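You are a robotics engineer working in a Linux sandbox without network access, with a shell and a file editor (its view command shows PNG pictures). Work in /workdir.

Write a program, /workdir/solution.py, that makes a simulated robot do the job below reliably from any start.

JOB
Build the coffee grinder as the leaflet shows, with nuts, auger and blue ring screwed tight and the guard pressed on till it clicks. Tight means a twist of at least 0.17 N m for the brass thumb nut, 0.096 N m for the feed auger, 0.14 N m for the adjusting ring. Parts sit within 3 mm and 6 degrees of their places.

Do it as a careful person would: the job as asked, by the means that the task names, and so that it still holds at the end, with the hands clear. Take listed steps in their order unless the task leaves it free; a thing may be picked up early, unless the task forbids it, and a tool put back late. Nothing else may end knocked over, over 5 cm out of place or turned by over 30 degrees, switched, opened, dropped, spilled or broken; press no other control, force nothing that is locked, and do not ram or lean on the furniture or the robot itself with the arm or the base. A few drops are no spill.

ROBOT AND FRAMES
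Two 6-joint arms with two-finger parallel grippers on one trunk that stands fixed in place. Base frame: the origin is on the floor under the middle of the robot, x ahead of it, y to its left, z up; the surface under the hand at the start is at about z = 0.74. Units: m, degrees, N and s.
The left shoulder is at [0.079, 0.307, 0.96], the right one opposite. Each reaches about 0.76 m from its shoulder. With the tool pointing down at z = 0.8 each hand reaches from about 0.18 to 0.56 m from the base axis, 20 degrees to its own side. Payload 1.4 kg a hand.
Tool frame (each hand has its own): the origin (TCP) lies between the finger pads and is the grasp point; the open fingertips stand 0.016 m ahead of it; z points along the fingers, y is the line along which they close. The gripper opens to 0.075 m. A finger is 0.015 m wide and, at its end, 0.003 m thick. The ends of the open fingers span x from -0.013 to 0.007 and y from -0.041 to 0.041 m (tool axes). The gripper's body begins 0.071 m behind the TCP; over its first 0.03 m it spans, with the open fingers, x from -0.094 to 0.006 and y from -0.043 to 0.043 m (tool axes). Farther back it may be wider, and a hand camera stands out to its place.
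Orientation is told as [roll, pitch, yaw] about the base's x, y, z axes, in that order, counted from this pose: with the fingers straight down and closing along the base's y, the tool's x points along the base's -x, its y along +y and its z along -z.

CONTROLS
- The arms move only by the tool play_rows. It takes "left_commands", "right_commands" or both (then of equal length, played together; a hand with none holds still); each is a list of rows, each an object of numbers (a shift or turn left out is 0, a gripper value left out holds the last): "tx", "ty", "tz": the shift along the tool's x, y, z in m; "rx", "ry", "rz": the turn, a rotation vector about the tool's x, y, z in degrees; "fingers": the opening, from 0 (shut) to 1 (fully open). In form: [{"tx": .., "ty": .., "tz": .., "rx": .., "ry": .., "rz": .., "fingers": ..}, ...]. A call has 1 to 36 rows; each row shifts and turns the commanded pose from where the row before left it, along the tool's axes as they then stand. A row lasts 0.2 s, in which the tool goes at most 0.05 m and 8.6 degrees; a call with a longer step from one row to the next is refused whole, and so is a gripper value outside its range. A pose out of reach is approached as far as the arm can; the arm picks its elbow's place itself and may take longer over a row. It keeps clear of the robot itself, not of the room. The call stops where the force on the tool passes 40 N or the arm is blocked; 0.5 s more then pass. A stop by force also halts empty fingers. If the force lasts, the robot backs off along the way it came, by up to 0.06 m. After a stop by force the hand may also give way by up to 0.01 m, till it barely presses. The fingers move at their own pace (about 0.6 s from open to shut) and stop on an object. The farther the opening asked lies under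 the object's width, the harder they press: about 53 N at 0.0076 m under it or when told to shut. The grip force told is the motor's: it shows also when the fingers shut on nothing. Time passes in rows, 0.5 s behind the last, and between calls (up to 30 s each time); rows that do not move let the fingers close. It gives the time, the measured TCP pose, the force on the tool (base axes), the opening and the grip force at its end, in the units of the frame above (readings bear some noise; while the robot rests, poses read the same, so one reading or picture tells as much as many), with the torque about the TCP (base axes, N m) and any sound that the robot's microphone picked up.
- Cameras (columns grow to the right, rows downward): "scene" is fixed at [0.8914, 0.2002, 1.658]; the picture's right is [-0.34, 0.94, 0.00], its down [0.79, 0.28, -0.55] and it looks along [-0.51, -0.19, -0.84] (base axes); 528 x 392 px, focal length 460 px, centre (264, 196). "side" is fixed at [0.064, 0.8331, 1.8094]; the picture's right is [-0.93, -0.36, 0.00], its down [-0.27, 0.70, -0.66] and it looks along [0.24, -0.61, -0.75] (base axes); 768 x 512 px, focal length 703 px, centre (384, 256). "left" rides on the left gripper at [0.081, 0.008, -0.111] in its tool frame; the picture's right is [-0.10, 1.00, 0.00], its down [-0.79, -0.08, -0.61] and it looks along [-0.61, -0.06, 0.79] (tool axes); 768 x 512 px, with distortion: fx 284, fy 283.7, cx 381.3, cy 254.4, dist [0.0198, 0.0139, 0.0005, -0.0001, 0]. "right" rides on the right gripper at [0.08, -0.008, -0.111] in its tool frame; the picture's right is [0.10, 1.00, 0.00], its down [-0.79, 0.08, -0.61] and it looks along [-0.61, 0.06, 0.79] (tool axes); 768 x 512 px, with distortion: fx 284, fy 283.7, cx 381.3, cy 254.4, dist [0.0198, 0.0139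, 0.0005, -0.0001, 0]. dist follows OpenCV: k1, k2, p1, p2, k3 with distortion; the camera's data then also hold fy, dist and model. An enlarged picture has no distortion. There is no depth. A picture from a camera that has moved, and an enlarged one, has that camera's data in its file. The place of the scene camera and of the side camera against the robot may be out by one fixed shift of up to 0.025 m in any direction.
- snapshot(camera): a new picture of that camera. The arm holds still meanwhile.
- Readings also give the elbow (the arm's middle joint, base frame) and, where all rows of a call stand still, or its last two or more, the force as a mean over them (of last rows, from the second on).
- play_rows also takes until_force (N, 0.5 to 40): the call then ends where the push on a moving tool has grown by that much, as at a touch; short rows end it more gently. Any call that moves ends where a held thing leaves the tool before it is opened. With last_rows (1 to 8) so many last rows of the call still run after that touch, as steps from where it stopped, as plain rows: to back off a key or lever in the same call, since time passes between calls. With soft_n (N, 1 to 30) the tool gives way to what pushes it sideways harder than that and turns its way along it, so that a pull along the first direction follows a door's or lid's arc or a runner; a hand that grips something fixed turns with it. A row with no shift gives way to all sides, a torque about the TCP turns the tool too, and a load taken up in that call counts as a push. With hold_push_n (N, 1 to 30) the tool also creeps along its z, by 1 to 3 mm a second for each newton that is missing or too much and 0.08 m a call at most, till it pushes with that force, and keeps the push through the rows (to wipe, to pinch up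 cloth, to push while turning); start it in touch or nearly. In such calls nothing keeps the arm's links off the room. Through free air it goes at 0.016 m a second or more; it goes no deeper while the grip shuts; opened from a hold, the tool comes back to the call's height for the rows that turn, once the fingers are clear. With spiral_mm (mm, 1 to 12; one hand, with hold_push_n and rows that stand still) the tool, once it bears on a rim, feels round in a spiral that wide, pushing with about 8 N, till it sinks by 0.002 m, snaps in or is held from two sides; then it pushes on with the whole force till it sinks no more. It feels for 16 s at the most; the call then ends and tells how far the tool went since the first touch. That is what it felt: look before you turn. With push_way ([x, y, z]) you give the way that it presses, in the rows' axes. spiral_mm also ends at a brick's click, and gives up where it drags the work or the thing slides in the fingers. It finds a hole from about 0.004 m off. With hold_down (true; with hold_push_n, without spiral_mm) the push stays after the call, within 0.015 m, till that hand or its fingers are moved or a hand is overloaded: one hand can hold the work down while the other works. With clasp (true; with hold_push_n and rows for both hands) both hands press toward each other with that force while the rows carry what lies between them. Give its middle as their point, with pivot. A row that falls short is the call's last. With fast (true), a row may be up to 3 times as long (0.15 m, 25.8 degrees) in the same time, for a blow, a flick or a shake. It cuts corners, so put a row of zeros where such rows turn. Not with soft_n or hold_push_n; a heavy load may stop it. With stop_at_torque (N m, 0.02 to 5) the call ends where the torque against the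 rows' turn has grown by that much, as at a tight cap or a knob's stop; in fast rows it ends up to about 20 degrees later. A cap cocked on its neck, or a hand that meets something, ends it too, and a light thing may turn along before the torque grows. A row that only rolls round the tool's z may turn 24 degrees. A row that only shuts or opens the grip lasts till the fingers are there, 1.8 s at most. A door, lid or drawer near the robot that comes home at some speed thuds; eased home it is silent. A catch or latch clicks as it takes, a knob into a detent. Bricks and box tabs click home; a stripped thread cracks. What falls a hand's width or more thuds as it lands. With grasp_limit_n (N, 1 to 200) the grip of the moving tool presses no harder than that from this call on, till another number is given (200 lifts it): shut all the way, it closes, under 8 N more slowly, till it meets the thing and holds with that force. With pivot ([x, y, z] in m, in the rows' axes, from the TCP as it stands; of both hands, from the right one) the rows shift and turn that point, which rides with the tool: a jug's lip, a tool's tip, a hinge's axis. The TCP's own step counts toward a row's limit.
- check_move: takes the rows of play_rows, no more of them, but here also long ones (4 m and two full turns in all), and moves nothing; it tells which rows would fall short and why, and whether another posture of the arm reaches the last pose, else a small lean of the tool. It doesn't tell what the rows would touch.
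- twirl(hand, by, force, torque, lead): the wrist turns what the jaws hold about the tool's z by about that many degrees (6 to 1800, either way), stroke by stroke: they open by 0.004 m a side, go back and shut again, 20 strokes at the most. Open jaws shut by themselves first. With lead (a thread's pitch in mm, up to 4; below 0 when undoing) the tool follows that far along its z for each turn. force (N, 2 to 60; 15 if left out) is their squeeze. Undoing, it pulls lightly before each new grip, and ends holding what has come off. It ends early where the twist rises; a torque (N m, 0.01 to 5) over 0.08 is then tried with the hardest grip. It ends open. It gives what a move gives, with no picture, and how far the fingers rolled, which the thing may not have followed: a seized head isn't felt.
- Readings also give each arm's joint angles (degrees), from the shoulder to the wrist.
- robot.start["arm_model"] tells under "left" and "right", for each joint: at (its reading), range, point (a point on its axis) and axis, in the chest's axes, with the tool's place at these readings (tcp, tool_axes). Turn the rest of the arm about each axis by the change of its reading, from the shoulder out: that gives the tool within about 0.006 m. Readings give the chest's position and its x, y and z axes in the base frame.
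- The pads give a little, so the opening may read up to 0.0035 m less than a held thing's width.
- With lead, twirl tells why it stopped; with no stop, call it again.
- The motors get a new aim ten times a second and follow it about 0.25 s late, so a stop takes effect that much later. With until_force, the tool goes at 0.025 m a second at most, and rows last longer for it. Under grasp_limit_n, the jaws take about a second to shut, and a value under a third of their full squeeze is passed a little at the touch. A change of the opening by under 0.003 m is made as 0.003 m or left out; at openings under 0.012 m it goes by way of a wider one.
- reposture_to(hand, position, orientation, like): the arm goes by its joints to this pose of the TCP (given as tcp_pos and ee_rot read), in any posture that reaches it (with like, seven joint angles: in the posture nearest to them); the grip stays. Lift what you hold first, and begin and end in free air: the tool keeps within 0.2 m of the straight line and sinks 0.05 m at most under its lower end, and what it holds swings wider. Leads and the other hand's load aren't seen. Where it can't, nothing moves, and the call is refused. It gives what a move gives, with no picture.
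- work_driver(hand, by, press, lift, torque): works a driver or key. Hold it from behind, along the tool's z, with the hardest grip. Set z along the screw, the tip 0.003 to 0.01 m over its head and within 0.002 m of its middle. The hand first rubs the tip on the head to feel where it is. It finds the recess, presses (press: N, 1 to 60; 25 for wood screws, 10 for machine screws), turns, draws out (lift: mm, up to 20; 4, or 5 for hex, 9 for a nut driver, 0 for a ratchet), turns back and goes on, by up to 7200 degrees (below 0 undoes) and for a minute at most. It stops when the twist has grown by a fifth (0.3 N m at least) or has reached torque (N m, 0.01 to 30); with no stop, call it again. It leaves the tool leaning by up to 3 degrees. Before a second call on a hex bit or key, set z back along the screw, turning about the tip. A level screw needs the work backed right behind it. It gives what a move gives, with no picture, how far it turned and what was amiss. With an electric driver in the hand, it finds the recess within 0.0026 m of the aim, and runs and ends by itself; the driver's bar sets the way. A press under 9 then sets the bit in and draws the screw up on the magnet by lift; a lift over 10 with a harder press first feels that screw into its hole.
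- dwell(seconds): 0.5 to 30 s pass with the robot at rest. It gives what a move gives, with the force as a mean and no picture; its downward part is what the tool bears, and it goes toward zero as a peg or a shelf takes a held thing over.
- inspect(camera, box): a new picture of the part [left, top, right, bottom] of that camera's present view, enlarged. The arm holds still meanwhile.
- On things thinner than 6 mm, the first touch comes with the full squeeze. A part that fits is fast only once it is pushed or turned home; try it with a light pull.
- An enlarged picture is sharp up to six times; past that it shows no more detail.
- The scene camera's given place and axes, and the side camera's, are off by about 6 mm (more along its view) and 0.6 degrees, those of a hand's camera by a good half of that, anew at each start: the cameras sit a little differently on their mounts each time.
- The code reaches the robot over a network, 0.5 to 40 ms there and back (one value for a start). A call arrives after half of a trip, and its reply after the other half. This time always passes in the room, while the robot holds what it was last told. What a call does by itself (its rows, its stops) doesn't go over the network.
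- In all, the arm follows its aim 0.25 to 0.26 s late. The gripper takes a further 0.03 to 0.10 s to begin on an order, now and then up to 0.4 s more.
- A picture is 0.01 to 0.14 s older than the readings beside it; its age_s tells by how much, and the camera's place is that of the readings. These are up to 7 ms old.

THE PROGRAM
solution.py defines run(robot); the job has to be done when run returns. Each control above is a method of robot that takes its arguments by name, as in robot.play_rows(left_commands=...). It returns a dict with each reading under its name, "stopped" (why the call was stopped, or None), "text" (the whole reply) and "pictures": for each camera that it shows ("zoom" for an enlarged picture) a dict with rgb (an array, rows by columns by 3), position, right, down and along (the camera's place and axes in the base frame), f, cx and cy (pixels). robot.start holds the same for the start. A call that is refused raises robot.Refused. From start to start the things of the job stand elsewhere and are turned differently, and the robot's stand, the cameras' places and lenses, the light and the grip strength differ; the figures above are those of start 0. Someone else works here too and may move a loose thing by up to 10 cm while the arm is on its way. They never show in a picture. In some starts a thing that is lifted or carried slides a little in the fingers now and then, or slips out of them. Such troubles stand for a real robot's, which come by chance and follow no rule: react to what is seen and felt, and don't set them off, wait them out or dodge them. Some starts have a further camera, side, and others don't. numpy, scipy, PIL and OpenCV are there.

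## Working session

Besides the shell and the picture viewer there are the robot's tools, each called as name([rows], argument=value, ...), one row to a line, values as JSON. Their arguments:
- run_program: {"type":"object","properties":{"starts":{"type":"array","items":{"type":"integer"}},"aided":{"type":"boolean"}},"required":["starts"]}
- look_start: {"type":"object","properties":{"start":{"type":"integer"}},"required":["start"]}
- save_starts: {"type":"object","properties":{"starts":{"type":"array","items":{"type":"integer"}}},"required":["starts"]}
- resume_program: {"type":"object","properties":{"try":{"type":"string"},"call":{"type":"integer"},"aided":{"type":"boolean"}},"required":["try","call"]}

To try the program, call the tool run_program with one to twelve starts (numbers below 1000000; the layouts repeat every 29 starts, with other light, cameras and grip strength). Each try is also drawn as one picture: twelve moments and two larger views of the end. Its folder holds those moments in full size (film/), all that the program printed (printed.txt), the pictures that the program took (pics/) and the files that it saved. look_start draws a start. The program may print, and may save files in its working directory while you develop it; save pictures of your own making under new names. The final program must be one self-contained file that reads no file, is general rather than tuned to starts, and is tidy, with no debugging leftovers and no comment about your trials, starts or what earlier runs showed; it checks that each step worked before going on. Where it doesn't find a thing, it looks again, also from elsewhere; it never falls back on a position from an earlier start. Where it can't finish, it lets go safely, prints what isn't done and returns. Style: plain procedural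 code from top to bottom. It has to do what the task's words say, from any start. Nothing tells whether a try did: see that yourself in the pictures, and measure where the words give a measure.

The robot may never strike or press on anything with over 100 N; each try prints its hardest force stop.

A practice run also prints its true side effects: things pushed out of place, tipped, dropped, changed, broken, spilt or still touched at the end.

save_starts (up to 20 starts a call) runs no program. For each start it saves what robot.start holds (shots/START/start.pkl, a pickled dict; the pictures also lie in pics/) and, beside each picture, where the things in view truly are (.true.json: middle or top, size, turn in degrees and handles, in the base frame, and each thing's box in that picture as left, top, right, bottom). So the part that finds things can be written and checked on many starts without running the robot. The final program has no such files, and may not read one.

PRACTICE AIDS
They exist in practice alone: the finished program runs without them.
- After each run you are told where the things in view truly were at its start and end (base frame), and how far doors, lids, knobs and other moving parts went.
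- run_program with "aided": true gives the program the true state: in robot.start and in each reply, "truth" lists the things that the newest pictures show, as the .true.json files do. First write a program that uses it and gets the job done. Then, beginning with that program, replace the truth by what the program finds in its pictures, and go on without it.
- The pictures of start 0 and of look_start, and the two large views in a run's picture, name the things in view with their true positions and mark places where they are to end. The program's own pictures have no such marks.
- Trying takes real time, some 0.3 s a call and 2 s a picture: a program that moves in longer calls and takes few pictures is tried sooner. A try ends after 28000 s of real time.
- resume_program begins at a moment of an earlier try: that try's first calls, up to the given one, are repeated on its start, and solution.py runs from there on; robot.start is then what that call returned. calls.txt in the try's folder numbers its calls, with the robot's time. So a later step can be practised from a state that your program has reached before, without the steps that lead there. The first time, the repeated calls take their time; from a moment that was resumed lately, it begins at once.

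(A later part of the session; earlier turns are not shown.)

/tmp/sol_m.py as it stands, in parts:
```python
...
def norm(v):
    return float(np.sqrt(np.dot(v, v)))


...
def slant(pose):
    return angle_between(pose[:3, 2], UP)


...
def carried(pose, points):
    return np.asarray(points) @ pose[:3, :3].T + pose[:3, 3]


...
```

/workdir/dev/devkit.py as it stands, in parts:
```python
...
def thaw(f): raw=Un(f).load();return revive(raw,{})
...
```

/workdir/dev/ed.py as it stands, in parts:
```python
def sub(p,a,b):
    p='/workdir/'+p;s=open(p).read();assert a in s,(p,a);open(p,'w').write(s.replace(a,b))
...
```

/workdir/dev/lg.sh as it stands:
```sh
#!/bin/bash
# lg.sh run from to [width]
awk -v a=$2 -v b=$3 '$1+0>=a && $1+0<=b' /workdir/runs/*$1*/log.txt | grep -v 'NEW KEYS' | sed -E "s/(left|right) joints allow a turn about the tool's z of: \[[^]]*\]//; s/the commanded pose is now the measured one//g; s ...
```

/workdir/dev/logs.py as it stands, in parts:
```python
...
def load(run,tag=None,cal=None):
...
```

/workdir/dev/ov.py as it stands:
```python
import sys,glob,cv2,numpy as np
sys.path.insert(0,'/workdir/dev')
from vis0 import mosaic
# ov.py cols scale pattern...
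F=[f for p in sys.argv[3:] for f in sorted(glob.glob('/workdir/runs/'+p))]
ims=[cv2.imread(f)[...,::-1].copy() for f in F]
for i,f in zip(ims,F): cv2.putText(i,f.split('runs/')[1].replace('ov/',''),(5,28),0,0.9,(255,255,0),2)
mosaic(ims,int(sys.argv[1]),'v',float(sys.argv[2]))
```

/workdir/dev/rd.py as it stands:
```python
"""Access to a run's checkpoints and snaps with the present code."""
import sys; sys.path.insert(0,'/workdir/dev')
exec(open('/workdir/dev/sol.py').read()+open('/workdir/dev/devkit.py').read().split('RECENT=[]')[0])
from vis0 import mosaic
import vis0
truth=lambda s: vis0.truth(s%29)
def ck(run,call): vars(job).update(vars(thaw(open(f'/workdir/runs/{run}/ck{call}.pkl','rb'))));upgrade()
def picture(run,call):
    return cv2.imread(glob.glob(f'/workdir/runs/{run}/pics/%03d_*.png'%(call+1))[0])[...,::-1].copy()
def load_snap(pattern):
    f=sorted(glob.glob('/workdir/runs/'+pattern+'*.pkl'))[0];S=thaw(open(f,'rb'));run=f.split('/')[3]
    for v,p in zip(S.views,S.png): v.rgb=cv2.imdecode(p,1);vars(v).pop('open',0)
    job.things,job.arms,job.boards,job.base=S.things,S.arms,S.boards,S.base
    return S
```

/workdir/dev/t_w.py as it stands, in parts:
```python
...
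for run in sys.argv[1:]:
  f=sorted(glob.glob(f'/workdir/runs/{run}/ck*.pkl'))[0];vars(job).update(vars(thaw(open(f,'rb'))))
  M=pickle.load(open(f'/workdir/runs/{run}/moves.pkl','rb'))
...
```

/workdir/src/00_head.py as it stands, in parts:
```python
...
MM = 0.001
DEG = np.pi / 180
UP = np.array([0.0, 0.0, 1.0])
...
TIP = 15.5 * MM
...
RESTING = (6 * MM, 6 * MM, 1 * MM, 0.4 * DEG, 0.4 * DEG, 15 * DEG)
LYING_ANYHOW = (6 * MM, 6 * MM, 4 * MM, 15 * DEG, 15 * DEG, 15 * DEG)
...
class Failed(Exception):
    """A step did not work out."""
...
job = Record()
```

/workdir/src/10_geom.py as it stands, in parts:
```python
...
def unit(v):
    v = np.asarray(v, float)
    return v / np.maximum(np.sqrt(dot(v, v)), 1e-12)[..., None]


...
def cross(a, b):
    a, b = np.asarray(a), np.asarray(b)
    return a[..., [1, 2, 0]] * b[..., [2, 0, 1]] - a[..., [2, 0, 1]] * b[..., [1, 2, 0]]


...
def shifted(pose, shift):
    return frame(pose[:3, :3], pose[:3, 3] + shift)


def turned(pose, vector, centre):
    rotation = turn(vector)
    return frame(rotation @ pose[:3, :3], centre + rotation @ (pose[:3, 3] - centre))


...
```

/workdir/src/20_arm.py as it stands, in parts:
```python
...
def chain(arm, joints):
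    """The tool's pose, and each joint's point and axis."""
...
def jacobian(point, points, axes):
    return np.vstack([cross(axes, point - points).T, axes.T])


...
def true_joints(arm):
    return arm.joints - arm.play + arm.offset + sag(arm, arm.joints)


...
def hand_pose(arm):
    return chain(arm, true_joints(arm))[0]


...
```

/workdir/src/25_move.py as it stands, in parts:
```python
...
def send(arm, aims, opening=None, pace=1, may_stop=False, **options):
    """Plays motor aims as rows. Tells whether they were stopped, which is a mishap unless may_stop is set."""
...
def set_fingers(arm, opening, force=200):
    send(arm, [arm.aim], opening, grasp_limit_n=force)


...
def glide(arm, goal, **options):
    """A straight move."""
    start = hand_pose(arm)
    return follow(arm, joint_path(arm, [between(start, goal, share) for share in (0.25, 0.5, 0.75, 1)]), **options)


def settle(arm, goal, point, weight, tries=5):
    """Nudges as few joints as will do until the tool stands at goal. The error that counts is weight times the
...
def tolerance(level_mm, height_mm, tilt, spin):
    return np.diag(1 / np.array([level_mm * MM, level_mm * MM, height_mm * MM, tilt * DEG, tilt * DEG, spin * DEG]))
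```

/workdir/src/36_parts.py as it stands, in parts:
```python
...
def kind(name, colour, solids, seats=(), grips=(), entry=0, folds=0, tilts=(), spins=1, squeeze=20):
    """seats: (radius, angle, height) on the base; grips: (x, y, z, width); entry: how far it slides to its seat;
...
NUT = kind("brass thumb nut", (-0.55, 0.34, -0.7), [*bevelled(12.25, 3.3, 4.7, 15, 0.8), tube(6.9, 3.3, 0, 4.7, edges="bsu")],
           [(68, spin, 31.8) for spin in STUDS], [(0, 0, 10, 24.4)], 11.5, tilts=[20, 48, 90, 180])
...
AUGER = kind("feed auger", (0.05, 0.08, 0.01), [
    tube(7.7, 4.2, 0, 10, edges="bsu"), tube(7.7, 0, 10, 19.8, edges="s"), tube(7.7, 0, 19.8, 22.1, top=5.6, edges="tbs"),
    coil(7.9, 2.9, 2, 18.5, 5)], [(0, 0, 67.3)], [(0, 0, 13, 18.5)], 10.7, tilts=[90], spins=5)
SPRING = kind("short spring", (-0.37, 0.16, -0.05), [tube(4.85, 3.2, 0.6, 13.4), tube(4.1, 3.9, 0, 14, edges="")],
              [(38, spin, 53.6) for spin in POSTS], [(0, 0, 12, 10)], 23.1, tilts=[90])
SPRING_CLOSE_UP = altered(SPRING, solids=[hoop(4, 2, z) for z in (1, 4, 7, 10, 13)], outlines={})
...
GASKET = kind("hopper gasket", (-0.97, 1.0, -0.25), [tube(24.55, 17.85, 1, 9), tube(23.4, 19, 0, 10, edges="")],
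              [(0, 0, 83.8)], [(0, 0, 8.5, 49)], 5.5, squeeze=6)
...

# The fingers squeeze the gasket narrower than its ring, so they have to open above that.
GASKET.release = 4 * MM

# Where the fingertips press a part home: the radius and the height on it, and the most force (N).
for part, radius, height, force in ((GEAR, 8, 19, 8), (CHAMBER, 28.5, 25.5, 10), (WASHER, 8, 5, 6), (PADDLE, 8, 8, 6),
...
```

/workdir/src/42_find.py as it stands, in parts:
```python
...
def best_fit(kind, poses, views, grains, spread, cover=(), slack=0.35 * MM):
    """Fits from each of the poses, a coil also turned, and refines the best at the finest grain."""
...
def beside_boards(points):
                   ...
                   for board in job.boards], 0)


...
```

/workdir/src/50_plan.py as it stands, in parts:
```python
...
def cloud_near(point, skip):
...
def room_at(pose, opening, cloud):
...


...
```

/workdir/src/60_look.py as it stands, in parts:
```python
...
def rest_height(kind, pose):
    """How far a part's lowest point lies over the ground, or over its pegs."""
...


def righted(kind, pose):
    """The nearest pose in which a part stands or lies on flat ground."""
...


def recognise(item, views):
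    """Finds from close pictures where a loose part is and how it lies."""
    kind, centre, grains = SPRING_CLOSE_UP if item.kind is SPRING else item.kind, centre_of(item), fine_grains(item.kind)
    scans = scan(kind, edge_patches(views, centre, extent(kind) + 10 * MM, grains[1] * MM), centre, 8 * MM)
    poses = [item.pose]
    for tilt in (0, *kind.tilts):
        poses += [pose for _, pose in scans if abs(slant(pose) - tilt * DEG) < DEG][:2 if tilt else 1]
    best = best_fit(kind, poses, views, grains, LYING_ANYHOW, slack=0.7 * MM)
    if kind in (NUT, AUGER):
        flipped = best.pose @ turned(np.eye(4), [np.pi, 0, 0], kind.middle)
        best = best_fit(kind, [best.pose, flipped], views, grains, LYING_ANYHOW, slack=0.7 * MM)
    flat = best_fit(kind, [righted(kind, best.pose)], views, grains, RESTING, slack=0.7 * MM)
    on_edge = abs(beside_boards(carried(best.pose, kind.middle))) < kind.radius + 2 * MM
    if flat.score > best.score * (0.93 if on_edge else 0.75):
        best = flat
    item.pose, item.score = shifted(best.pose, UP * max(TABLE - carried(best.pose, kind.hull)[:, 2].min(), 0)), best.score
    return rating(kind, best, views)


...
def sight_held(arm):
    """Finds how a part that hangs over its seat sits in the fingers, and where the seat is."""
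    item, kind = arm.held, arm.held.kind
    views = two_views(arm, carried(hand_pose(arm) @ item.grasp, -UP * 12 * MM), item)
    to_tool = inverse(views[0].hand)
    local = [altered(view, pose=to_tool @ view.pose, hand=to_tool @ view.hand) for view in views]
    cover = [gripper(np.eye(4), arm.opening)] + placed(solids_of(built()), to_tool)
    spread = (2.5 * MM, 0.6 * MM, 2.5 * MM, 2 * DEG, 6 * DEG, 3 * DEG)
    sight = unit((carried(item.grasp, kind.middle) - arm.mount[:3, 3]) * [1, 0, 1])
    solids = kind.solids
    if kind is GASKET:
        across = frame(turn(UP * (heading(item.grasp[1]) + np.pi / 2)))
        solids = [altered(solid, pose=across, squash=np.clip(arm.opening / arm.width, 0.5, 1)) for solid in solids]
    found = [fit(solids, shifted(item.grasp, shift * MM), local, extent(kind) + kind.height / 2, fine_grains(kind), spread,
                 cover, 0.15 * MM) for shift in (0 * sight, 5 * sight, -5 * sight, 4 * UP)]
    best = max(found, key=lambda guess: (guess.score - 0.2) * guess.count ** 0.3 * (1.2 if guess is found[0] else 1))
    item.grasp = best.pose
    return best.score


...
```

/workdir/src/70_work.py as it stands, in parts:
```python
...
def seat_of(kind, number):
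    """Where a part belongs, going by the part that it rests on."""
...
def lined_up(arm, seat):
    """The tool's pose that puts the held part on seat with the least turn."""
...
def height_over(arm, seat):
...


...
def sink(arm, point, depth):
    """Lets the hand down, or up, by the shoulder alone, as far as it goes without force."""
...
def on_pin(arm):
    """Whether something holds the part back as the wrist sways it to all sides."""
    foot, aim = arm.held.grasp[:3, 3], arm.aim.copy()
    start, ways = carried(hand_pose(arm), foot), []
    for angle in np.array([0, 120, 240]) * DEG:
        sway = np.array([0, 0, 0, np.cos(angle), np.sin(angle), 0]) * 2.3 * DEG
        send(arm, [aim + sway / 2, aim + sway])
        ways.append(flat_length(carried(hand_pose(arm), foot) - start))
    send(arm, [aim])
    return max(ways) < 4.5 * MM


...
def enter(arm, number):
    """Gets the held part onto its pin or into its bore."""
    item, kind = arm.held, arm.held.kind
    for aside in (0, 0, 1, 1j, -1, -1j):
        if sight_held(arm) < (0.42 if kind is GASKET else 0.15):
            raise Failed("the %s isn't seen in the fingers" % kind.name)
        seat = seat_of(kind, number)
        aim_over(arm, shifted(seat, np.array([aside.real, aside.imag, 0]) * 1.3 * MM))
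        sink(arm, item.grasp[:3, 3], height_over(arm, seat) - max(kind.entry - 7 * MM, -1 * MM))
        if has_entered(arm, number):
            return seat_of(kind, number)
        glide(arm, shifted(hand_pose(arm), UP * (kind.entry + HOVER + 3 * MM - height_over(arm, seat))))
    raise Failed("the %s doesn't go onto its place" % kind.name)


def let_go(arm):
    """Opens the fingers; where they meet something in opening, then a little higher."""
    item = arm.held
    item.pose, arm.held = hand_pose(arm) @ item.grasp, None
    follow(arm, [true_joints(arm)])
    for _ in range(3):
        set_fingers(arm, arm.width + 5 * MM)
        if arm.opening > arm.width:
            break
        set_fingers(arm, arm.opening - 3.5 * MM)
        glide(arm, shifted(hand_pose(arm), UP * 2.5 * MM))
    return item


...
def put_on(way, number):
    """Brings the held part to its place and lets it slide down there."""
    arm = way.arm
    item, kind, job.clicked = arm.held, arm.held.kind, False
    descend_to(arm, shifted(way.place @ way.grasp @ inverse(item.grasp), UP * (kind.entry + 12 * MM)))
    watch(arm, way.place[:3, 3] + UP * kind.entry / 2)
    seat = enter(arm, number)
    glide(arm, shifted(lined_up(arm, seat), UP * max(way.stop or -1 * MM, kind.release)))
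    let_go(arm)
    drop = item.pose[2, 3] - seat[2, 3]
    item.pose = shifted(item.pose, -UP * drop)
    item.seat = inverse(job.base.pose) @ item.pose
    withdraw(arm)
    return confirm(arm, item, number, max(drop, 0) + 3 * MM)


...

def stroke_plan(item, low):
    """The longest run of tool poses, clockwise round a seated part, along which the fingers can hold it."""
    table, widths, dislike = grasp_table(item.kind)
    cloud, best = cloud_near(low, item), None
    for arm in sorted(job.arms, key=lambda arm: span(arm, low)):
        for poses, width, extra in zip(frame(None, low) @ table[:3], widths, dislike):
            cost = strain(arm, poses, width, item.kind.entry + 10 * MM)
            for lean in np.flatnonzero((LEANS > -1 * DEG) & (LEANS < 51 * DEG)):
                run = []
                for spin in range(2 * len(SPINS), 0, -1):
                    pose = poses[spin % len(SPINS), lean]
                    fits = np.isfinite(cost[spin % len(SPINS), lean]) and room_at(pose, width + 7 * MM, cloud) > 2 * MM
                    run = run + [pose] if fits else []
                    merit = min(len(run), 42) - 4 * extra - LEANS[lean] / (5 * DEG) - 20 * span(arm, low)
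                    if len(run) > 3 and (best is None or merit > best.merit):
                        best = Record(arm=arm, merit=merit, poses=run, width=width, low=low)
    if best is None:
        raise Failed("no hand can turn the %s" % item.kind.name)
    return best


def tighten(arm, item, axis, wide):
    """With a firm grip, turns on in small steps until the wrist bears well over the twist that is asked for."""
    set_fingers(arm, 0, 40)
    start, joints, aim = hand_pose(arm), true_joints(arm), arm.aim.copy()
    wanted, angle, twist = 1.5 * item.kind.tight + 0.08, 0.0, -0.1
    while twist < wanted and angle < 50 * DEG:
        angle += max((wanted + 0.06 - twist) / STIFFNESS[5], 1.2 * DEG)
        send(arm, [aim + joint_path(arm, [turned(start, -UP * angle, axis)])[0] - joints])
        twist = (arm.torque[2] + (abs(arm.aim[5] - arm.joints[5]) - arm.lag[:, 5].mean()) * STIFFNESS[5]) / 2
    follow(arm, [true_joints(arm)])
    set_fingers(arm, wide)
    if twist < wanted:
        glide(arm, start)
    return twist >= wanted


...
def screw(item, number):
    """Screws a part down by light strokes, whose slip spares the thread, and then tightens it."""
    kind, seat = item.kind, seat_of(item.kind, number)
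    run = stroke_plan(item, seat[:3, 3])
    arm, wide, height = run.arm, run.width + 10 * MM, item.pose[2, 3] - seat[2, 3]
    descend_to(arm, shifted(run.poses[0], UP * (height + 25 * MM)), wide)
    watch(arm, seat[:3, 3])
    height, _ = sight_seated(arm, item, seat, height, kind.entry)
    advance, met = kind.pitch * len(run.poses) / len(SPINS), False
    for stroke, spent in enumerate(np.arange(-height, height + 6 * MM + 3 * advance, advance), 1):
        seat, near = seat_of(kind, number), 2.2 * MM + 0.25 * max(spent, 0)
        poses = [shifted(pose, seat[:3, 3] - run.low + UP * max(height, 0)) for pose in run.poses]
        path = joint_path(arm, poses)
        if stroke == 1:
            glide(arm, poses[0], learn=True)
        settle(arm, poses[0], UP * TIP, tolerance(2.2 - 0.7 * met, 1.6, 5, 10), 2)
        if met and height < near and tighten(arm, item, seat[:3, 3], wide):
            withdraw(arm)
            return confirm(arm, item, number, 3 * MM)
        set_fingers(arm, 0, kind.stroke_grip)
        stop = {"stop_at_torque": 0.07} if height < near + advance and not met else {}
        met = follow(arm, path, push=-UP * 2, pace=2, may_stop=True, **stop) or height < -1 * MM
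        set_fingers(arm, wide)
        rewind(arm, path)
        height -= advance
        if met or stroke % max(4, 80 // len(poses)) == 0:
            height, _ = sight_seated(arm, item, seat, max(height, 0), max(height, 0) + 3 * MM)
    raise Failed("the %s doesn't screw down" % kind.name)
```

```bash
cd /workdir; dev/lg.sh 029_start131 362 470 150 | grep -vE "settle 0|shut|^[0-9]+ stroke False" | cut -c1-170; grep -h "screw brass" runs/029_*/log.txt | cut -d' ' -f4- | sort | uniq -c; python3 - <<'E'
import pickle,numpy as np
np.set_printoptions(precision=1,suppress=True,linewidth=200)
M=pickle.load(open('runs/029_start131/moves.pkl','rb'))
for m in M:
    if 390<=m[0]<=412: print(m[0],m[1],'aim',np.degrees(m[3]),'j',np.degrees(m[4]),'F',m[5],'op %.1f'%(m[7]*1000),m[8])
E
sed -n '/^def gripper/,/^def clearance/p' src/32_solid.py
```

```text
367 settle 1 moves from [-1.3 -2. 0.4] to 0.7 [-1.2 0.7 0.5] [0.24 0.12 0.38]
372 settle 1 moves from [-1.3 -1.9 0.1] to 0.7 [-1.3 0.7 -0.1] [0.13 0.12 0.36]
378 seated brass thumb nut h 4.0 sc 0.67 [0.66 0.65] [-0.1 0 4. ] tilt 0.4 spin 0.0 | TRUE [-67.3 -1. ] z 36-51 tilt 0 yaw 163
396 seated brass thumb nut h 1.7 sc 0.38 [0.33 0.66] [-0.1 -0.2 1.7] tilt 0.2 spin 0.0 | TRUE [-68. -0.2] z 33-48 tilt 0 yaw 3
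398 settle 2 moves from [36.1 17. -2.9] to 18.4 [35.9 17.8 -3.1] [ 3.32 -8.74 2.07]
404 settle 2 moves from [41. 18. -2.3] to 19.8 [40.8 13.8 -2.7] [ 2.58 -8.88 1.35]
406 !! stopped in row 7 (left hand): the torque grew by the amount asked; stopped in row 7 (left hand): the torque grew by the amount asked; 
408 stroke True F [ 0.8 0.7 -0.5] T [-0.01 -0.01 0.03] open 0.0 grip 0 -42
412 seated brass thumb nut h 0.9 sc 0.36 [0.33 0.58] [-0.1 -0.4 0.9] tilt 0.2 spin 0.0 | TRUE [-68. -0.8] z 33-48 tilt 0 yaw -160
414 settle 2 moves from [38.3 -4.8 -1.1] to 25.4 [37.6 -5.1 -1.2] [-0.9 -8.56 1.4 ]
437 tighten False steps [(np.float64(0.3), 0.01), (np.float64(0.5), -0.02), (np.float64(0.2), 0.05), (np.float64(0.5), 0.01), (np.float64(0.1), 0.03),
443 settle 2 moves from [-0.1 -5.8 -2.4] to 1.3 [ 0.4 -1.1 -1.8] [ 1.33 -0.04 -3.73]
445 !! stopped in row 15 (left hand): the torque grew by the amount asked; stopped in row 15 (left hand): the torque grew by the amount asked; 
447 stroke True F [-0.4 -0.7 0.3] T [ 0.03 -0.03 0.02] open 24.2 grip 5 -148
451 seated brass thumb nut h 0.3 sc 0.65 [0.65 0.64] [-0.1 -0.1 0.3] tilt 0.2 spin -0.0 | TRUE [-68. 0.2] z 32-47 tilt 0 yaw -110
452 settle 1 moves from [-5.1 -6.7 0.7] to 0.7 [-0.6 0.4 0.7] [ 0.16 -1.26 3.1 ]
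      1 screw brass thumb nut l run 135 lean 20
      1 screw brass thumb nut l run 140 lean 15
      1 screw brass thumb nut l run 195 lean 20
      1 screw brass thumb nut l run 205 lean 10
      1 screw brass thumb nut l run 210 lean 0
      1 screw brass thumb nut l run 210 lean 10
      3 screw brass thumb nut l run 210 lean 15
      5 screw brass thumb nut l run 210 lean 20
      2 screw brass thumb nut l run 210 lean 5
      1 screw brass thumb nut r run 145 lean 15
      1 screw brass thumb nut r run 190 lean 10
      2 screw brass thumb nut r run 210 lean 10
      1 screw brass thumb nut r run 210 lean 15
      2 screw brass thumb nut r run 210 lean 20
      1 screw brass thumb nut r run 75 lean 20
390 left aim [ 18.6  48.4  79.2  65.2 106.7 109.9] j [ 18.9  48.   80.   64.5 107.2 109.8] F [-1.2 -0.2 -0.4] op 34.1 None
391 left aim [ 18.6  48.4  79.2  65.2 106.7 109.9] j [ 18.9  48.1  79.8  64.8 107.1 109.8] F [-2.6  0.4  0.2] op 24.5 None
392 left aim [  13.7   46.9   83.1   59.4   69.3 -102.8] j [  14.1   46.1   83.9   58.2   68.  -102. ] F [-2.4 -2.1  1.4] op 24.5 None
393 left aim [  13.7   46.9   83.1   59.4   69.3 -102.8] j [  14.    46.4   83.8   58.4   68.6 -102.4] F [-0.5  0.3  0.9] op 34.4 None
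394 left aim [ 18.6  48.5  79.3  65.1 106.7 109.8] j [ 20.5  47.6  81.   70.5 100.2 107.5] F [-6.9 -4.7  4.6] op 33.8 None
397 left aim [ 20.6  47.4  79.6  64.8 109.3 109.7] j [ 21.7  47.6  81.1  70.4 102.8 107.9] F [-5.8 -2.5  0.7] op 34.1 None
398 left aim [ 18.2  47.4  79.6  64.4 106.  109.7] j [ 20.8  47.7  80.9  70.5 100.9 108.1] F [-5.3 -5.8  3.5] op 33.8 None
399 left aim [ 18.2  47.4  79.6  64.4 106.  109.7] j [ 19.4  47.7  80.8  68.1 102.5 108.6] F [-5.2 -2.  -0.4] op 0.0 None
400 left aim [  14.1   45.9   85.3   57.7   69.7 -102.2] j [  13.7   45.2   86.2   55.6   71.1 -101.8] F [-1.   1.4 -0.7] op 0.0 None
401 left aim [  14.1   45.9   85.3   57.7   69.7 -102.2] j [  13.7   45.2   86.2   56.4   70.4 -101.8] F [-1.2  1.  -0.3] op 34.1 None
402 left aim [ 19.   47.6  81.3  63.9 106.6 110.9] j [ 21.1  46.8  82.8  69.6 100.3 108.4] F [-6.7 -4.1  3.8] op 33.5 None
403 left aim [ 17.4  46.6  81.   63.1 104.7 110.5] j [ 20.   46.9  82.6  70.2  99.  108.5] F [-8.7 -5.8  2.5] op 33.2 None
404 left aim [ 19.9  46.7  80.6  63.5 109.  111.1] j [ 21.1  47.   82.6  70.2 101.5 108.9] F [-10.1  -3.5   0.3] op 33.5 None
405 left aim [ 19.9  46.7  80.6  63.5 109.  111.1] j [ 21.   46.9  82.5  67.5 105.  109.8] F [-5.3 -0.8 -0.8] op 0.0 None
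408 left aim [ 19.5  40.   95.2  48.5 105.8  67.4] j [ 19.4  40.   95.3  48.2 105.8  67.3] F [ 0.8  0.7 -0.5] op 0.0 None
409 left aim [ 19.5  40.   95.2  48.5 105.8  67.4] j [ 19.5  39.7  95.6  50.9 106.6  67.2] F [-0.6  0.8  2.7] op 33.8 None
410 left aim [ 18.9  47.7  81.3  63.7 106.7 111. ] j [ 19.9  47.   83.2  71.  104.1 108.3] F [-8.2 -1.6  2.6] op 33.5 None
def gripper(pose, opening):
    return Record(pose=pose, shape="gripper", opening=float(opening))


def gripper_gap(x, y, z, opening):
    back, side = TIP - z, np.abs(y) - opening / 2
    thick = 2 * MM + 0.17 * back + 0.28 * np.maximum(back - 28 * MM, 0)
    finger = np.max([-back, back - 75 * MM, -side, side - thick, x - 6.5 * MM, -0.73 * (x + 6 * MM + 0.93 * back)], 0)
    body = np.max([z + 55 * MM, x - 7 * MM, -94 * MM - x, np.abs(y) - 48 * MM], 0)
    camera = np.sqrt((x - 87 * MM) ** 2 + y * y + (z + 120 * MM) ** 2) - 32 * MM
    return np.minimum(np.minimum(finger, body), camera)


def gripper_corners(opening):
    side = opening / MM / 2
    half = [(6.5, side + 2, 15.5), (-6, side + 2, 15.5), (-32, side + 7, -12), (-71, side + 27, -55),
            (7, side + 27, -55), (-94, 48, -55), (-94, 48, -100), (100, 22, -95), (118, 15, -115), (72, 22, -90)]
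    return np.concatenate([half, np.array(half) * [1, -1, 1]]) * MM


def placed(solids, pose):
    return [altered(solid, pose=pose @ solid.pose) for solid in solids]


def clearance(solids, points):
```

```bash
cd /workdir/dev; cat > t_st.py <<'E'
exec(open('rd.py').read())
import inspect
src=open('/workdir/src/70_work.py').read();src=src[src.index('def stroke_plan'):src.index('def tighten')]
def variant(a,b):
    g=globals();exec(src.replace('def stroke_plan','def _v').replace(a,b),g);return g['_v']
V=[stroke_plan]+[variant('width + 7 * MM, cloud) > 2 * MM',b) for b in ('width + 10 * MM, cloud) > 2.5 * MM','width + 10 * MM, cloud) > 3.5 * MM')]
for r in sorted(glob.glob('/workdir/runs/029_start*')):
    run=r.split('/')[-1]
    for l in open(r+'/log.txt'):
        if ' screw '+sys.argv[1] in l:
            c=int(l.split()[0])
            try: S=load_snap(run+'/ov/%03d_seat'%c)
            except IndexError: continue
            ck_=sorted(glob.glob(r+'/ck*.pkl'))[0];K=thaw(open(ck_,'rb'));job.fittings,job.clutter=K.fittings,K.clutter
            item=S.item;seat=min((seat_of(item.kind,n) for n in range(len(item.kind.seats))),key=lambda s:norm((s-item.pose)[:3,3]))
            cloud=cloud_near(seat[:3,3],item);o=[]
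            for v in V:
                try:
                    p=v(item,seat[:3,3]);rm=min(room_at(q,p.width+10*MM,cloud) for q in p.poses)
                    o.append('%s run %3d lean %2d room %4.1f z %.1f'%(p.arm.name[0],len(p.poses)*5,180-slant(p.poses[0])/DEG+.5,rm/MM,(carried(p.poses[0],UP*TIP)-seat[:3,3])[2]/MM))
                except Failed: o.append('none')
            print(run[4:],c,' | '.join(o))
E
python3 t_st.py brass
```

```text
start100 201 l run 210 lean 15 room  1.4 z 7.1 | l run 175 lean 20 room  3.4 z 7.2 | l run 170 lean 20 room  3.7 z 7.2
start121 186 l run 210 lean 10 room  1.9 z 5.1 | l run 210 lean 10 room  2.8 z 5.1 | l run 210 lean 10 room  4.5 z 7.0
start121 322 r run 210 lean 10 room  2.7 z 5.1 | r run 210 lean 10 room  2.7 z 5.1 | r run 210 lean 10 room  4.3 z 7.0
start127 256 l run 210 lean 15 room  1.6 z 7.1 | l run 170 lean  0 room  3.1 z 5.0 | l run 165 lean  0 room  4.5 z 5.0
start127 370 l run 195 lean 20 room  2.2 z 5.3 | l run 195 lean 20 room  3.3 z 7.2 | l run 190 lean 20 room  3.5 z 7.2
start131 207 l run 210 lean  5 room  1.1 z 5.0 | l run 210 lean  5 room  3.0 z 5.0 | l run 205 lean  5 room  3.8 z 5.0
start131 350 l run 210 lean 20 room  0.9 z 5.3 | l run 170 lean  0 room  2.9 z 3.0 | l run 170 lean  0 room  3.8 z 5.0
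start133 187 r run 210 lean 15 room  1.2 z 5.2 | r run 210 lean 15 room  2.6 z 7.1 | r run 160 lean  0 room  4.4 z 5.0
start133 365 r run 210 lean 10 room  3.0 z 5.1 | r run 210 lean 10 room  3.0 z 5.1 | r run 210 lean 10 room  4.4 z 7.0
start134 166 r run 210 lean 20 room  2.4 z 5.3 | r run 210 lean 20 room  3.8 z 7.2 | r run 210 lean 20 room  3.8 z 7.2
start134 343 r run  75 lean 20 room  2.3 z 5.3 | r run  60 lean 15 room  2.5 z 5.2 | r run  75 lean 20 room  3.7 z 7.2
start136 196 l run 205 lean 10 room  1.5 z 5.1 | l run 200 lean 10 room  3.1 z 5.1 | l run 200 lean 10 room  4.0 z 7.0
start136 345 l run 210 lean 20 room  2.3 z 5.3 | l run 210 lean 20 room  3.3 z 7.2 | r run 155 lean  0 room  3.8 z 5.0
start139 163 r run 145 lean 15 room  2.2 z 5.2 | r run 145 lean 15 room  3.0 z 7.1 | r run 115 lean 15 room  3.8 z 7.1
start139 365 l run 210 lean 20 room  2.1 z 5.3 | l run 210 lean 20 room  3.1 z 7.2 | r run 140 lean  0 room  4.3 z 5.0
start142 146 r run 210 lean 20 room  2.9 z 5.3 | r run 210 lean 20 room  2.9 z 5.3 | r run 210 lean 20 room  4.3 z 7.2
start142 278 l run 135 lean 20 room  1.6 z 7.2 | l run 105 lean 20 room  2.6 z 5.3 | l run 100 lean 20 room  3.8 z 7.2
start143 191 l run 210 lean  5 room  2.9 z 5.0 | l run 210 lean  5 room  2.9 z 5.0 | l run 210 lean  5 room  4.7 z 7.0
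start143 347 r run 190 lean 10 room  1.4 z 5.1 | l run 185 lean 20 room  2.9 z 7.2 | r run 185 lean 10 room  3.9 z 7.0
start144 208 l run 210 lean  0 room  1.7 z 3.0 | l run 210 lean  0 room  2.7 z 3.0 | l run 210 lean  0 room  4.3 z 5.0
start144 366 l run 210 lean 20 room  1.1 z 5.3 | l run 165 lean  0 room  2.9 z 5.0 | l run 160 lean  0 room  4.6 z 5.0
start144 460 l run 210 lean 15 room  2.0 z 7.1 | l run 160 lean  0 room  2.8 z 5.0 | l run 155 lean  0 room  4.5 z 5.0
start95 165 l run 140 lean 15 room  2.2 z 5.2 | l run 140 lean 15 room  2.8 z 7.1 | l run  55 lean 15 room  4.5 z 3.2
start95 385 l run 210 lean 20 room  2.1 z 5.3 | l run 210 lean 20 room  3.6 z 7.2 | l run 210 lean 20 room  3.6 z 7.2
```

```bash
cd /workdir/dev; python3 t_st.py feed; python3 t_st.py adjusting
```

```text
start121 556 r run 210 lean  0 room  5.9 z 6.0 | r run 210 lean  0 room  5.9 z 6.0 | r run 210 lean  0 room  5.9 z 6.0
start127 596 l run 210 lean  0 room  6.7 z 6.0 | l run 210 lean  0 room  6.7 z 6.0 | l run 210 lean  0 room  6.7 z 6.0
start131 599 l run 210 lean  0 room  6.2 z 6.0 | l run 210 lean  0 room  6.2 z 6.0 | l run 210 lean  0 room  6.2 z 6.0
start133 601 r run 210 lean  0 room  6.4 z 6.0 | r run 210 lean  0 room  6.4 z 6.0 | r run 210 lean  0 room  6.4 z 6.0
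start134 663 r run 210 lean  5 room  5.7 z 6.0 | r run 210 lean  5 room  5.7 z 6.0 | r run 210 lean  5 room  5.7 z 6.0
start136 629 l run 210 lean  0 room  6.5 z 6.0 | l run 210 lean  0 room  6.5 z 6.0 | l run 210 lean  0 room  6.5 z 6.0
start139 593 l run 210 lean  5 room  6.1 z 6.0 | l run 210 lean  5 room  6.1 z 6.0 | l run 210 lean  5 room  6.1 z 6.0
start142 637 r run 210 lean  5 room  6.3 z 6.0 | r run 210 lean  5 room  6.3 z 6.0 | r run 210 lean  5 room  6.3 z 6.0
start143 599 l run 210 lean  0 room  5.7 z 6.0 | l run 210 lean  0 room  5.7 z 6.0 | l run 210 lean  0 room  5.7 z 6.0
start144 1223 l run 210 lean  0 room  6.3 z 6.0 | l run 210 lean  0 room  6.3 z 6.0 | l run 210 lean  0 room  6.3 z 6.0
start95 715 l run 210 lean  0 room  6.4 z 6.0 | l run 210 lean  0 room  6.4 z 6.0 | l run 210 lean  0 room  6.4 z 6.0
start121 906 l run 210 lean  0 room  3.9 z 7.5 | l run 210 lean  0 room  3.9 z 7.5 | l run 210 lean  0 room  3.9 z 7.5
start127 972 l run 210 lean  0 room  2.1 z 5.5 | l run 210 lean  0 room  4.1 z 7.5 | l run 210 lean  0 room  4.1 z 7.5
start131 946 l run 210 lean  0 room  2.0 z 5.5 | l run 210 lean  0 room  4.0 z 7.5 | l run 210 lean  0 room  4.0 z 7.5
start133 965 r run 210 lean  5 room  3.2 z 7.5 | r run 210 lean  5 room  3.2 z 7.5 | r run 210 lean  5 room  5.1 z 9.5
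start134 1036 r run 210 lean  5 room  2.1 z 5.5 | r run 210 lean  5 room  4.0 z 7.5 | r run 210 lean  5 room  4.0 z 7.5
start136 904 l run 210 lean  0 room  2.6 z 5.5 | l run 210 lean  0 room  2.6 z 5.5 | l run 210 lean  0 room  4.6 z 7.5
start142 929 r run 210 lean  5 room  3.7 z 7.5 | r run 210 lean  5 room  3.7 z 7.5 | r run 210 lean  5 room  3.7 z 7.5
start143 877 l run 210 lean  0 room  3.9 z 7.5 | l run 210 lean  0 room  3.9 z 7.5 | l run 210 lean  0 room  3.9 z 7.5
start144 1617 l run 210 lean  0 room  3.9 z 7.5 | l run 210 lean  0 room  3.9 z 7.5 | l run 210 lean  0 room  3.9 z 7.5
start95 1049 l run 210 lean  5 room  3.5 z 7.5 | l run 210 lean  5 room  3.5 z 7.5 | l run 210 lean  5 room  3.5 z 7.5
```

```bash
cd /workdir; dev/lg.sh 028_start90 280 300 170; rm -f pics/v.png; python3 dev/ov.py 2 0.7 '028_start109/ov/1405_*.jpg' '028_start90/ov/1097_*.jpg' '028_start90/ov/930_*.jpg' '029_start127/ov/156_*.jpg'
```

```text
283 settle 0 moves from [0.6 0.3 1.2] to 0.6 [0.6 0.3 1.2] [ 0.02 -0.28 0.03]
285 settle 1 moves from [-0.3 0.4 -1.5] to 0.9 [-0.3 0.3 -1.1] [-0.01 0.12 0.19]
286 shut F [-0.1 0.7 -0.2] T [0.01 0.01 0.03] open 22.8 grip 17
294 settle 2 moves from [ 0.7 0.4 -5.2] to 2.5 [ 0.4 0.1 -5. ] [-0.61 0.29 -0.13]
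296 let go at z 3.7 F [0.2 1.6 3.9] T [ 0.01 0.04 -0.05] open 22.7 grip 16
```

View /workdir/pics/v.png

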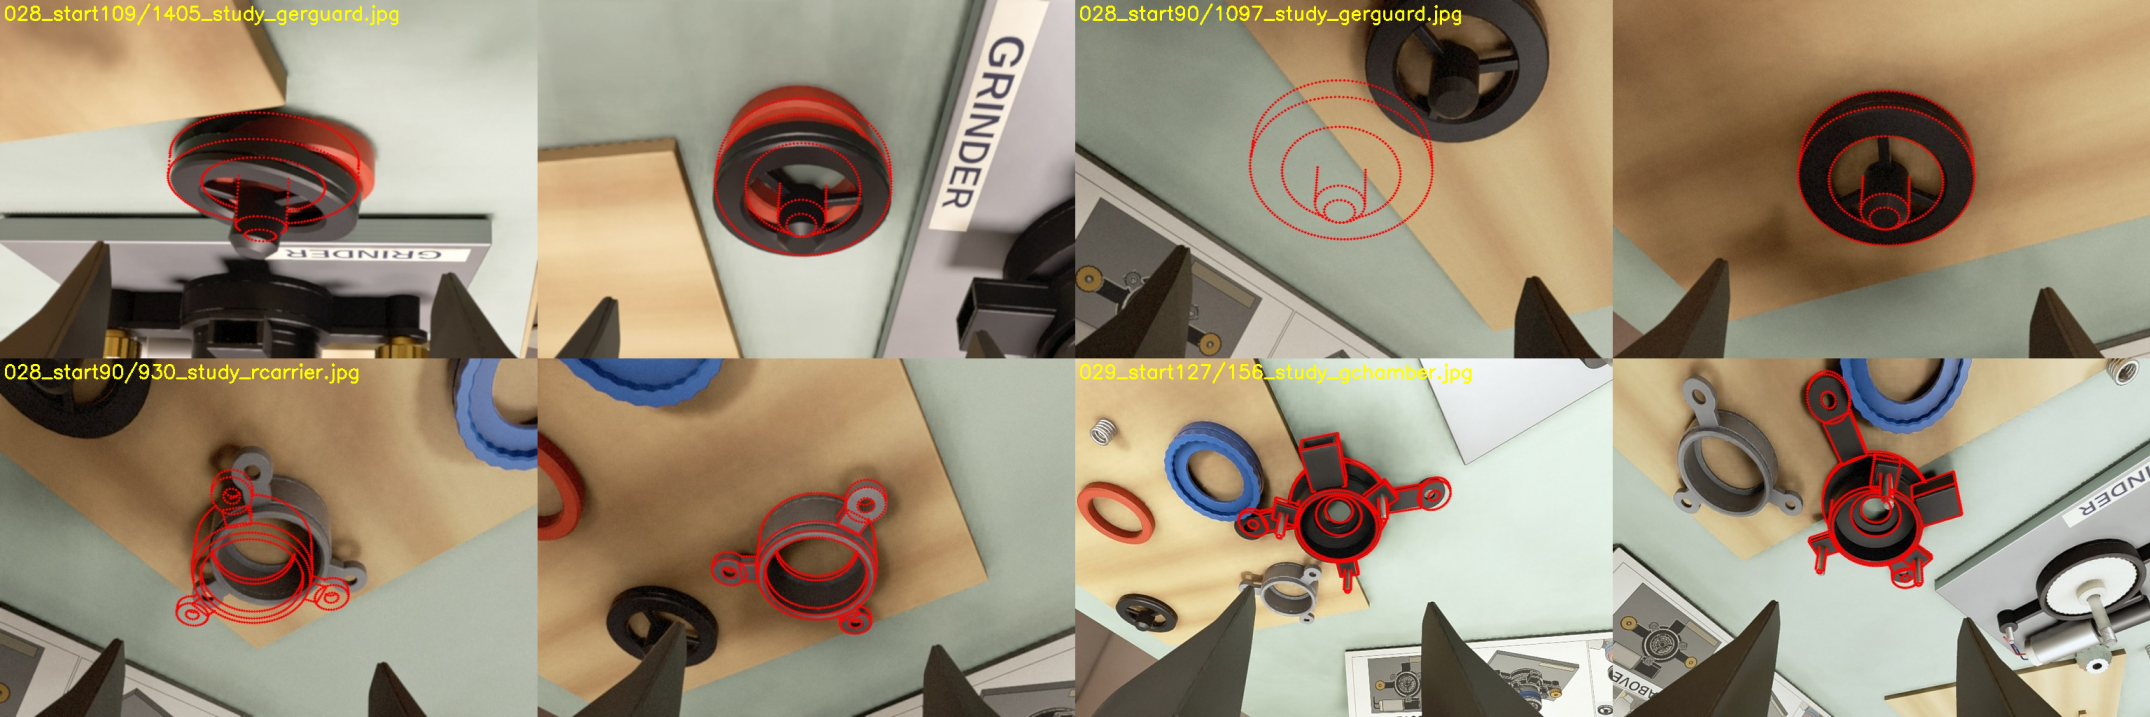

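```bash
cd /workdir/dev; cat t_rc.py; cat > /tmp/e1.py <<'E'
import sys; sys.path.insert(0,'/workdir/dev')
from ed import *
L='src/60_look.py';W='src/70_work.py';P='src/36_parts.py'
sub(L,'''    if kind in (NUT, AUGER):
        flipped = best.pose @ turned(np.eye(4), [np.pi, 0, 0], kind.middle)
        best = best_fit(kind, [best.pose, flipped], views, grains, LYING_ANYHOW, slack=0.7 * MM)
    flat = best_fit(kind, [righted(kind, best.pose)], views, grains, RESTING, slack=0.7 * MM)
    on_edge = abs(beside_boards(carried(best.pose, kind.middle))) < kind.radius + 2 * MM
    if flat.score > best.score * (0.93 if on_edge else 0.75):
        best = flat
''','''    ends = [best.pose]
    if kind in (NUT, AUGER):
        ends.append(best.pose @ turned(np.eye(4), [np.pi, 0, 0], kind.middle))
        best = best_fit(kind, ends, views, grains, LYING_ANYHOW, slack=0.7 * MM)
    flat = best_fit(kind, [righted(kind, pose) for pose in ends], views, grains, RESTING, slack=0.7 * MM)
    on_edge = abs(beside_boards(carried(best.pose, kind.middle))) < kind.radius + 2 * MM
    if flat.score > best.score * (0.93 if on_edge else 0.75 if rest_height(kind, best.pose) > -3 * MM else 0.5):
        best = flat
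''')
sub(L,'for shift in (0 * sight, 5 * sight, -5 * sight, 4 * UP)]','for shift in (0 * sight, 5 * sight, 4 * UP)]')
sub(W,'''    """Whether something holds the part back as the wrist sways it to all sides."""
    foot, aim = arm.held.grasp[:3, 3], arm.aim.copy()
    start, ways = carried(hand_pose(arm), foot), []
    for angle in np.array([0, 120, 240]) * DEG:
        sway = np.array([0, 0, 0, np.cos(angle), np.sin(angle), 0]) * 2.3 * DEG
        send(arm, [aim + sway / 2, aim + sway])
''','''    """Whether something holds the part back as the wrist sways it to and fro along the gap between the fingers."""
    foot, aim = arm.held.grasp[:3, 3], arm.aim.copy()
    pose, points, axes = chain(arm, true_joints(arm))
    start, ways, sway = carried(pose, foot), [], np.zeros(6)
    sway[3:5] = unit(np.linalg.solve(jacobian(start, points, axes)[:2, 3:5], cross(UP, pose[:3, 1])[:2])) * 2.3 * DEG
    for side in (1, -1):
        send(arm, [aim + side * sway / 2, aim + side * sway])
''')
sub(W,'''    for aside in (0, 0, 1, 1j, -1, -1j):''','''    for aside in np.array([0, 0.6, 1.6, -1.4, 3, -2.6]) * MM:''')
sub(W,'''shifted(seat, np.array([aside.real, aside.imag, 0]) * 1.3 * MM))''','''shifted(seat, aside * unit(cross(UP, hand_pose(arm)[:3, 1]))))''')
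sub(W,'''    for _ in range(3):
        set_fingers(arm, arm.width + 5 * MM)
        if arm.opening > arm.width:
            break
        set_fingers(arm, arm.opening - 3.5 * MM)
        glide(arm, shifted(hand_pose(arm), UP * 2.5 * MM))
''','''    for _ in range(4):
        set_fingers(arm, arm.width + 5 * MM)
        if arm.opening > arm.width:
            break
        set_fingers(arm, arm.opening - 3.5 * MM)
        sink(arm, UP * TIP, -5 * MM)
''')
sub(W,'''    glide(arm, shifted(lined_up(arm, seat), UP * max(way.stop or -1 * MM, kind.release)))
''','''    if kind is GASKET:
        # The fingers squeeze the gasket narrower than its ring, so they have to open above that.
        sink(arm, item.grasp[:3, 3], height_over(arm, seat) - 5.5 * MM)
    else:
        glide(arm, shifted(lined_up(arm, seat), UP * max(way.stop or -1 * MM, kind.release)))
''')
sub(P,'''# The fingers squeeze the gasket narrower than its ring, so they have to open above that.
GASKET.release = 4 * MM

''','')
sub(P,'[(0, 0, 12, 10)], 23.1,','[(0, 0, 12, 10)], 24,')
sub(W,'room_at(pose, width + 7 * MM, cloud) > 2 * MM','room_at(pose, width + 10 * MM, cloud) > 3 * MM')
sub(W,'''        settle(arm, poses[0], UP * TIP, tolerance(2.2 - 0.7 * met, 1.6, 5, 10), 2)
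''','''        if settle(arm, poses[0], UP * TIP, tolerance(2.2 - 0.7 * met, 1.6, 5, 10), 2) > 5:
            raise Failed("the fingers are caught beside the %s" % kind.name)
''')
E
python3 /tmp/e1.py; python3 build.py; grep -n "TOOL_DOWN =" -A1 ../src/*.py; grep -n "def tool_pose" -A8 ../src/10_geom.py ../src/20_arm.py
```

```text
exec(open('t_hv.py').read().split("if __name__")[0])
import collections
res=collections.defaultdict(list)
for f in sorted(glob.glob('/workdir/runs/%s_*/ov/*_study_*.pkl'%sys.argv[1])):
    if len(sys.argv)>2 and not any(w in f for w in sys.argv[2:]): continue
    S=load_snap(f[14:-4]);it=S.item;p0=it.pose.copy();r=recognise(it,S.views)
    d=norm(centre_of(it)-carried(p0,it.kind.middle))/MM;t0,t1=slant(p0)/DEG,slant(it.pose)/DEG
    res[it.kind.name].append('%.2f'%r+('' if d<2 and abs(t0-t1)<6 and r>0.36 else '(%s/%s d%.0f t%.0f>%.0f)'%(f.split('/')[3][9:],f.split('/')[-1].split('_')[0],d,t0,t1)))
for k,v in res.items(): print(k,' '.join(v))
../src/00_head.py:16:TOOL_DOWN = np.diag([-1.0, 1.0, -1.0])
../src/00_head.py-17-OPEN = 75 * MM
../src/10_geom.py:89:def tool_pose(position, yaw, lean=0.0, roll=0.0):
../src/10_geom.py-90-    """Fingers down, the camera looking along yaw; lean tips the fingers that way."""
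../src/10_geom.py-91-    return frame(turn(UP * yaw) @ turn([0, -lean, 0]) @ turn([roll, 0, 0]) @ TOOL_DOWN, position)
../src/10_geom.py-92-
```

```bash
cd /workdir; for r in runs/029_start*; do awk -v r=${r##*/} '/ take /{k=$5" "$6} / sink /{if(k~/gasket/){s=$0; sub(/.*went/,"",s); sub(/F.*/,"",s)}} / let go /{if(k~/gasket/) printf "%s sink%s z %s op %s ", substr(r,10), s, $8, $(NF-2)} / seated hopper/{printf "h %s sc %s;", $8, $10} /CHECKPOINT hopper/{printf "\n"}' $r/log.txt; done; cd dev; python3 t_rc.py '02[89]' thumbnut auger 2>&1 | cut -c1-2500
```

```text
121 sink [ -1.7  -1.6 -11.4]  z 84.3 op 42.3 h -0.1 sc 0.28;h -0.6 sc 0.20;h 0.3 sc 0.21;127 sink [ -1.8  -2.  -11.1]  z 85.2 op 42.0 h 0.4 sc 0.74;
131 sink [-1.1 -1.2 -9.7]  z 84.4 op 42.5 h 0.3 sc 0.65;
133 sink [ -2.2  -1.6 -11.9]  z 87.1 op 42.4 h 0.8 sc 0.63;
134 sink [-2.  -1.4 -8. ]  z 85.0 op 42.2 h 0.5 sc 0.64;
136 sink z 8.8 op 42.5 136 sink [-1.4 -1.4 -8.2]  z 86.0 op 42.5 h 0.2 sc 0.67;
142 sink [-2.2 -1.9 -9.5]  z 85.6 op 42.0 h 2.1 sc 0.55;h 1.7 sc 0.41;h 2.0 sc 0.51;
143 sink [-1.1 -1.2 -9.8]  z 86.3 op 43.0 h 0.3 sc 0.72;
144 sink [ -1.1  -1.6 -10.3]  z 85.3 op 42.5 h 0.3 sc 0.65;
95 sink [ -1.5  -1.4 -10.5]  z 86.2 op 43.2 h 0.4 sc 0.71;
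brass thumb nut 0.68 0.63 0.68(100/221 d10 t90>90) 0.66 0.63 0.64 0.63 0.53 0.74 0.57 0.72 0.63 0.61 0.57 0.62 0.67 0.71 0.74 0.69 0.66 0.59 0.67 0.66 0.65 0.59 0.67 0.61 0.01(88/577 d6 t0>180) 0.17(88/665 d0 t0>0) 0.03(88/711 d4 t180>0) 0.17(88/757 d8 t0>180) 0.24(88/764 d2 t0>0) 0.16(88/810 d4 t180>180) 0.14(88/856 d6 t48>0) -0.11(88/902 d6 t160>180) 0.27(88/948 d1 t145>145) 0.58 0.64 0.61 0.71 0.65 0.71 0.61 0.61 0.51(97/302 d2 t49>49) 0.54 0.57 0.58 0.66 0.59 0.62 0.57 0.59 0.62 -0.12(100/401 d4 t55>90) 0.56 0.15(100/510 d8 t90>90) 0.07(100/557 d7 t49>90) 0.16(100/645 d0 t37>38) 0.20(100/691 d0 t47>47) 0.58 0.54 0.64 0.63 0.68 0.59 0.65 0.71 0.57 0.71 0.52 0.55 0.66 0.68 0.54 0.52 0.54 0.64 0.60 0.63 0.57 0.65 0.51 0.58 0.63 0.69 0.55 0.64 0.61 0.71 0.60
feed auger 0.51 0.56 0.57 0.52 0.60 0.66 0.63 0.53 0.17(90/569 d2 t0>0) 0.51 0.56(91/582 d2 t0>180) 0.69 0.71 0.69 0.67 0.58 0.55(99/711 d1 t0>180) 0.69 0.62 0.66 0.71 0.59 0.59 0.73 0.67 0.57 0.56 0.14(144/1012 d2 t180>180) 0.30(144/1058 d10 t76>90) 0.15(144/108 d7 t90>90) 0.22(144/1104 d6 t90>180) 0.55 0.54 0.52 0.21(144/606 d2 t180>0) 0.02(144/653 d0 t0>0) 0.20(144/699 d5 t90>0) 0.22(144/746 d0 t180>180) 0.21(144/762 d0 t180>180) 0.19(144/809 d3 t14>0) 0.29(144/827 d3 t180>163) 0.18(144/873 d4 t0>0) 0.22(144/919 d2 t180>0) 0.11(144/966 d2 t11>166) 0.19(95/571 d8 t90>180) 0.62 0.55 0.71(95/664 d0 t180>0) 0.60
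```

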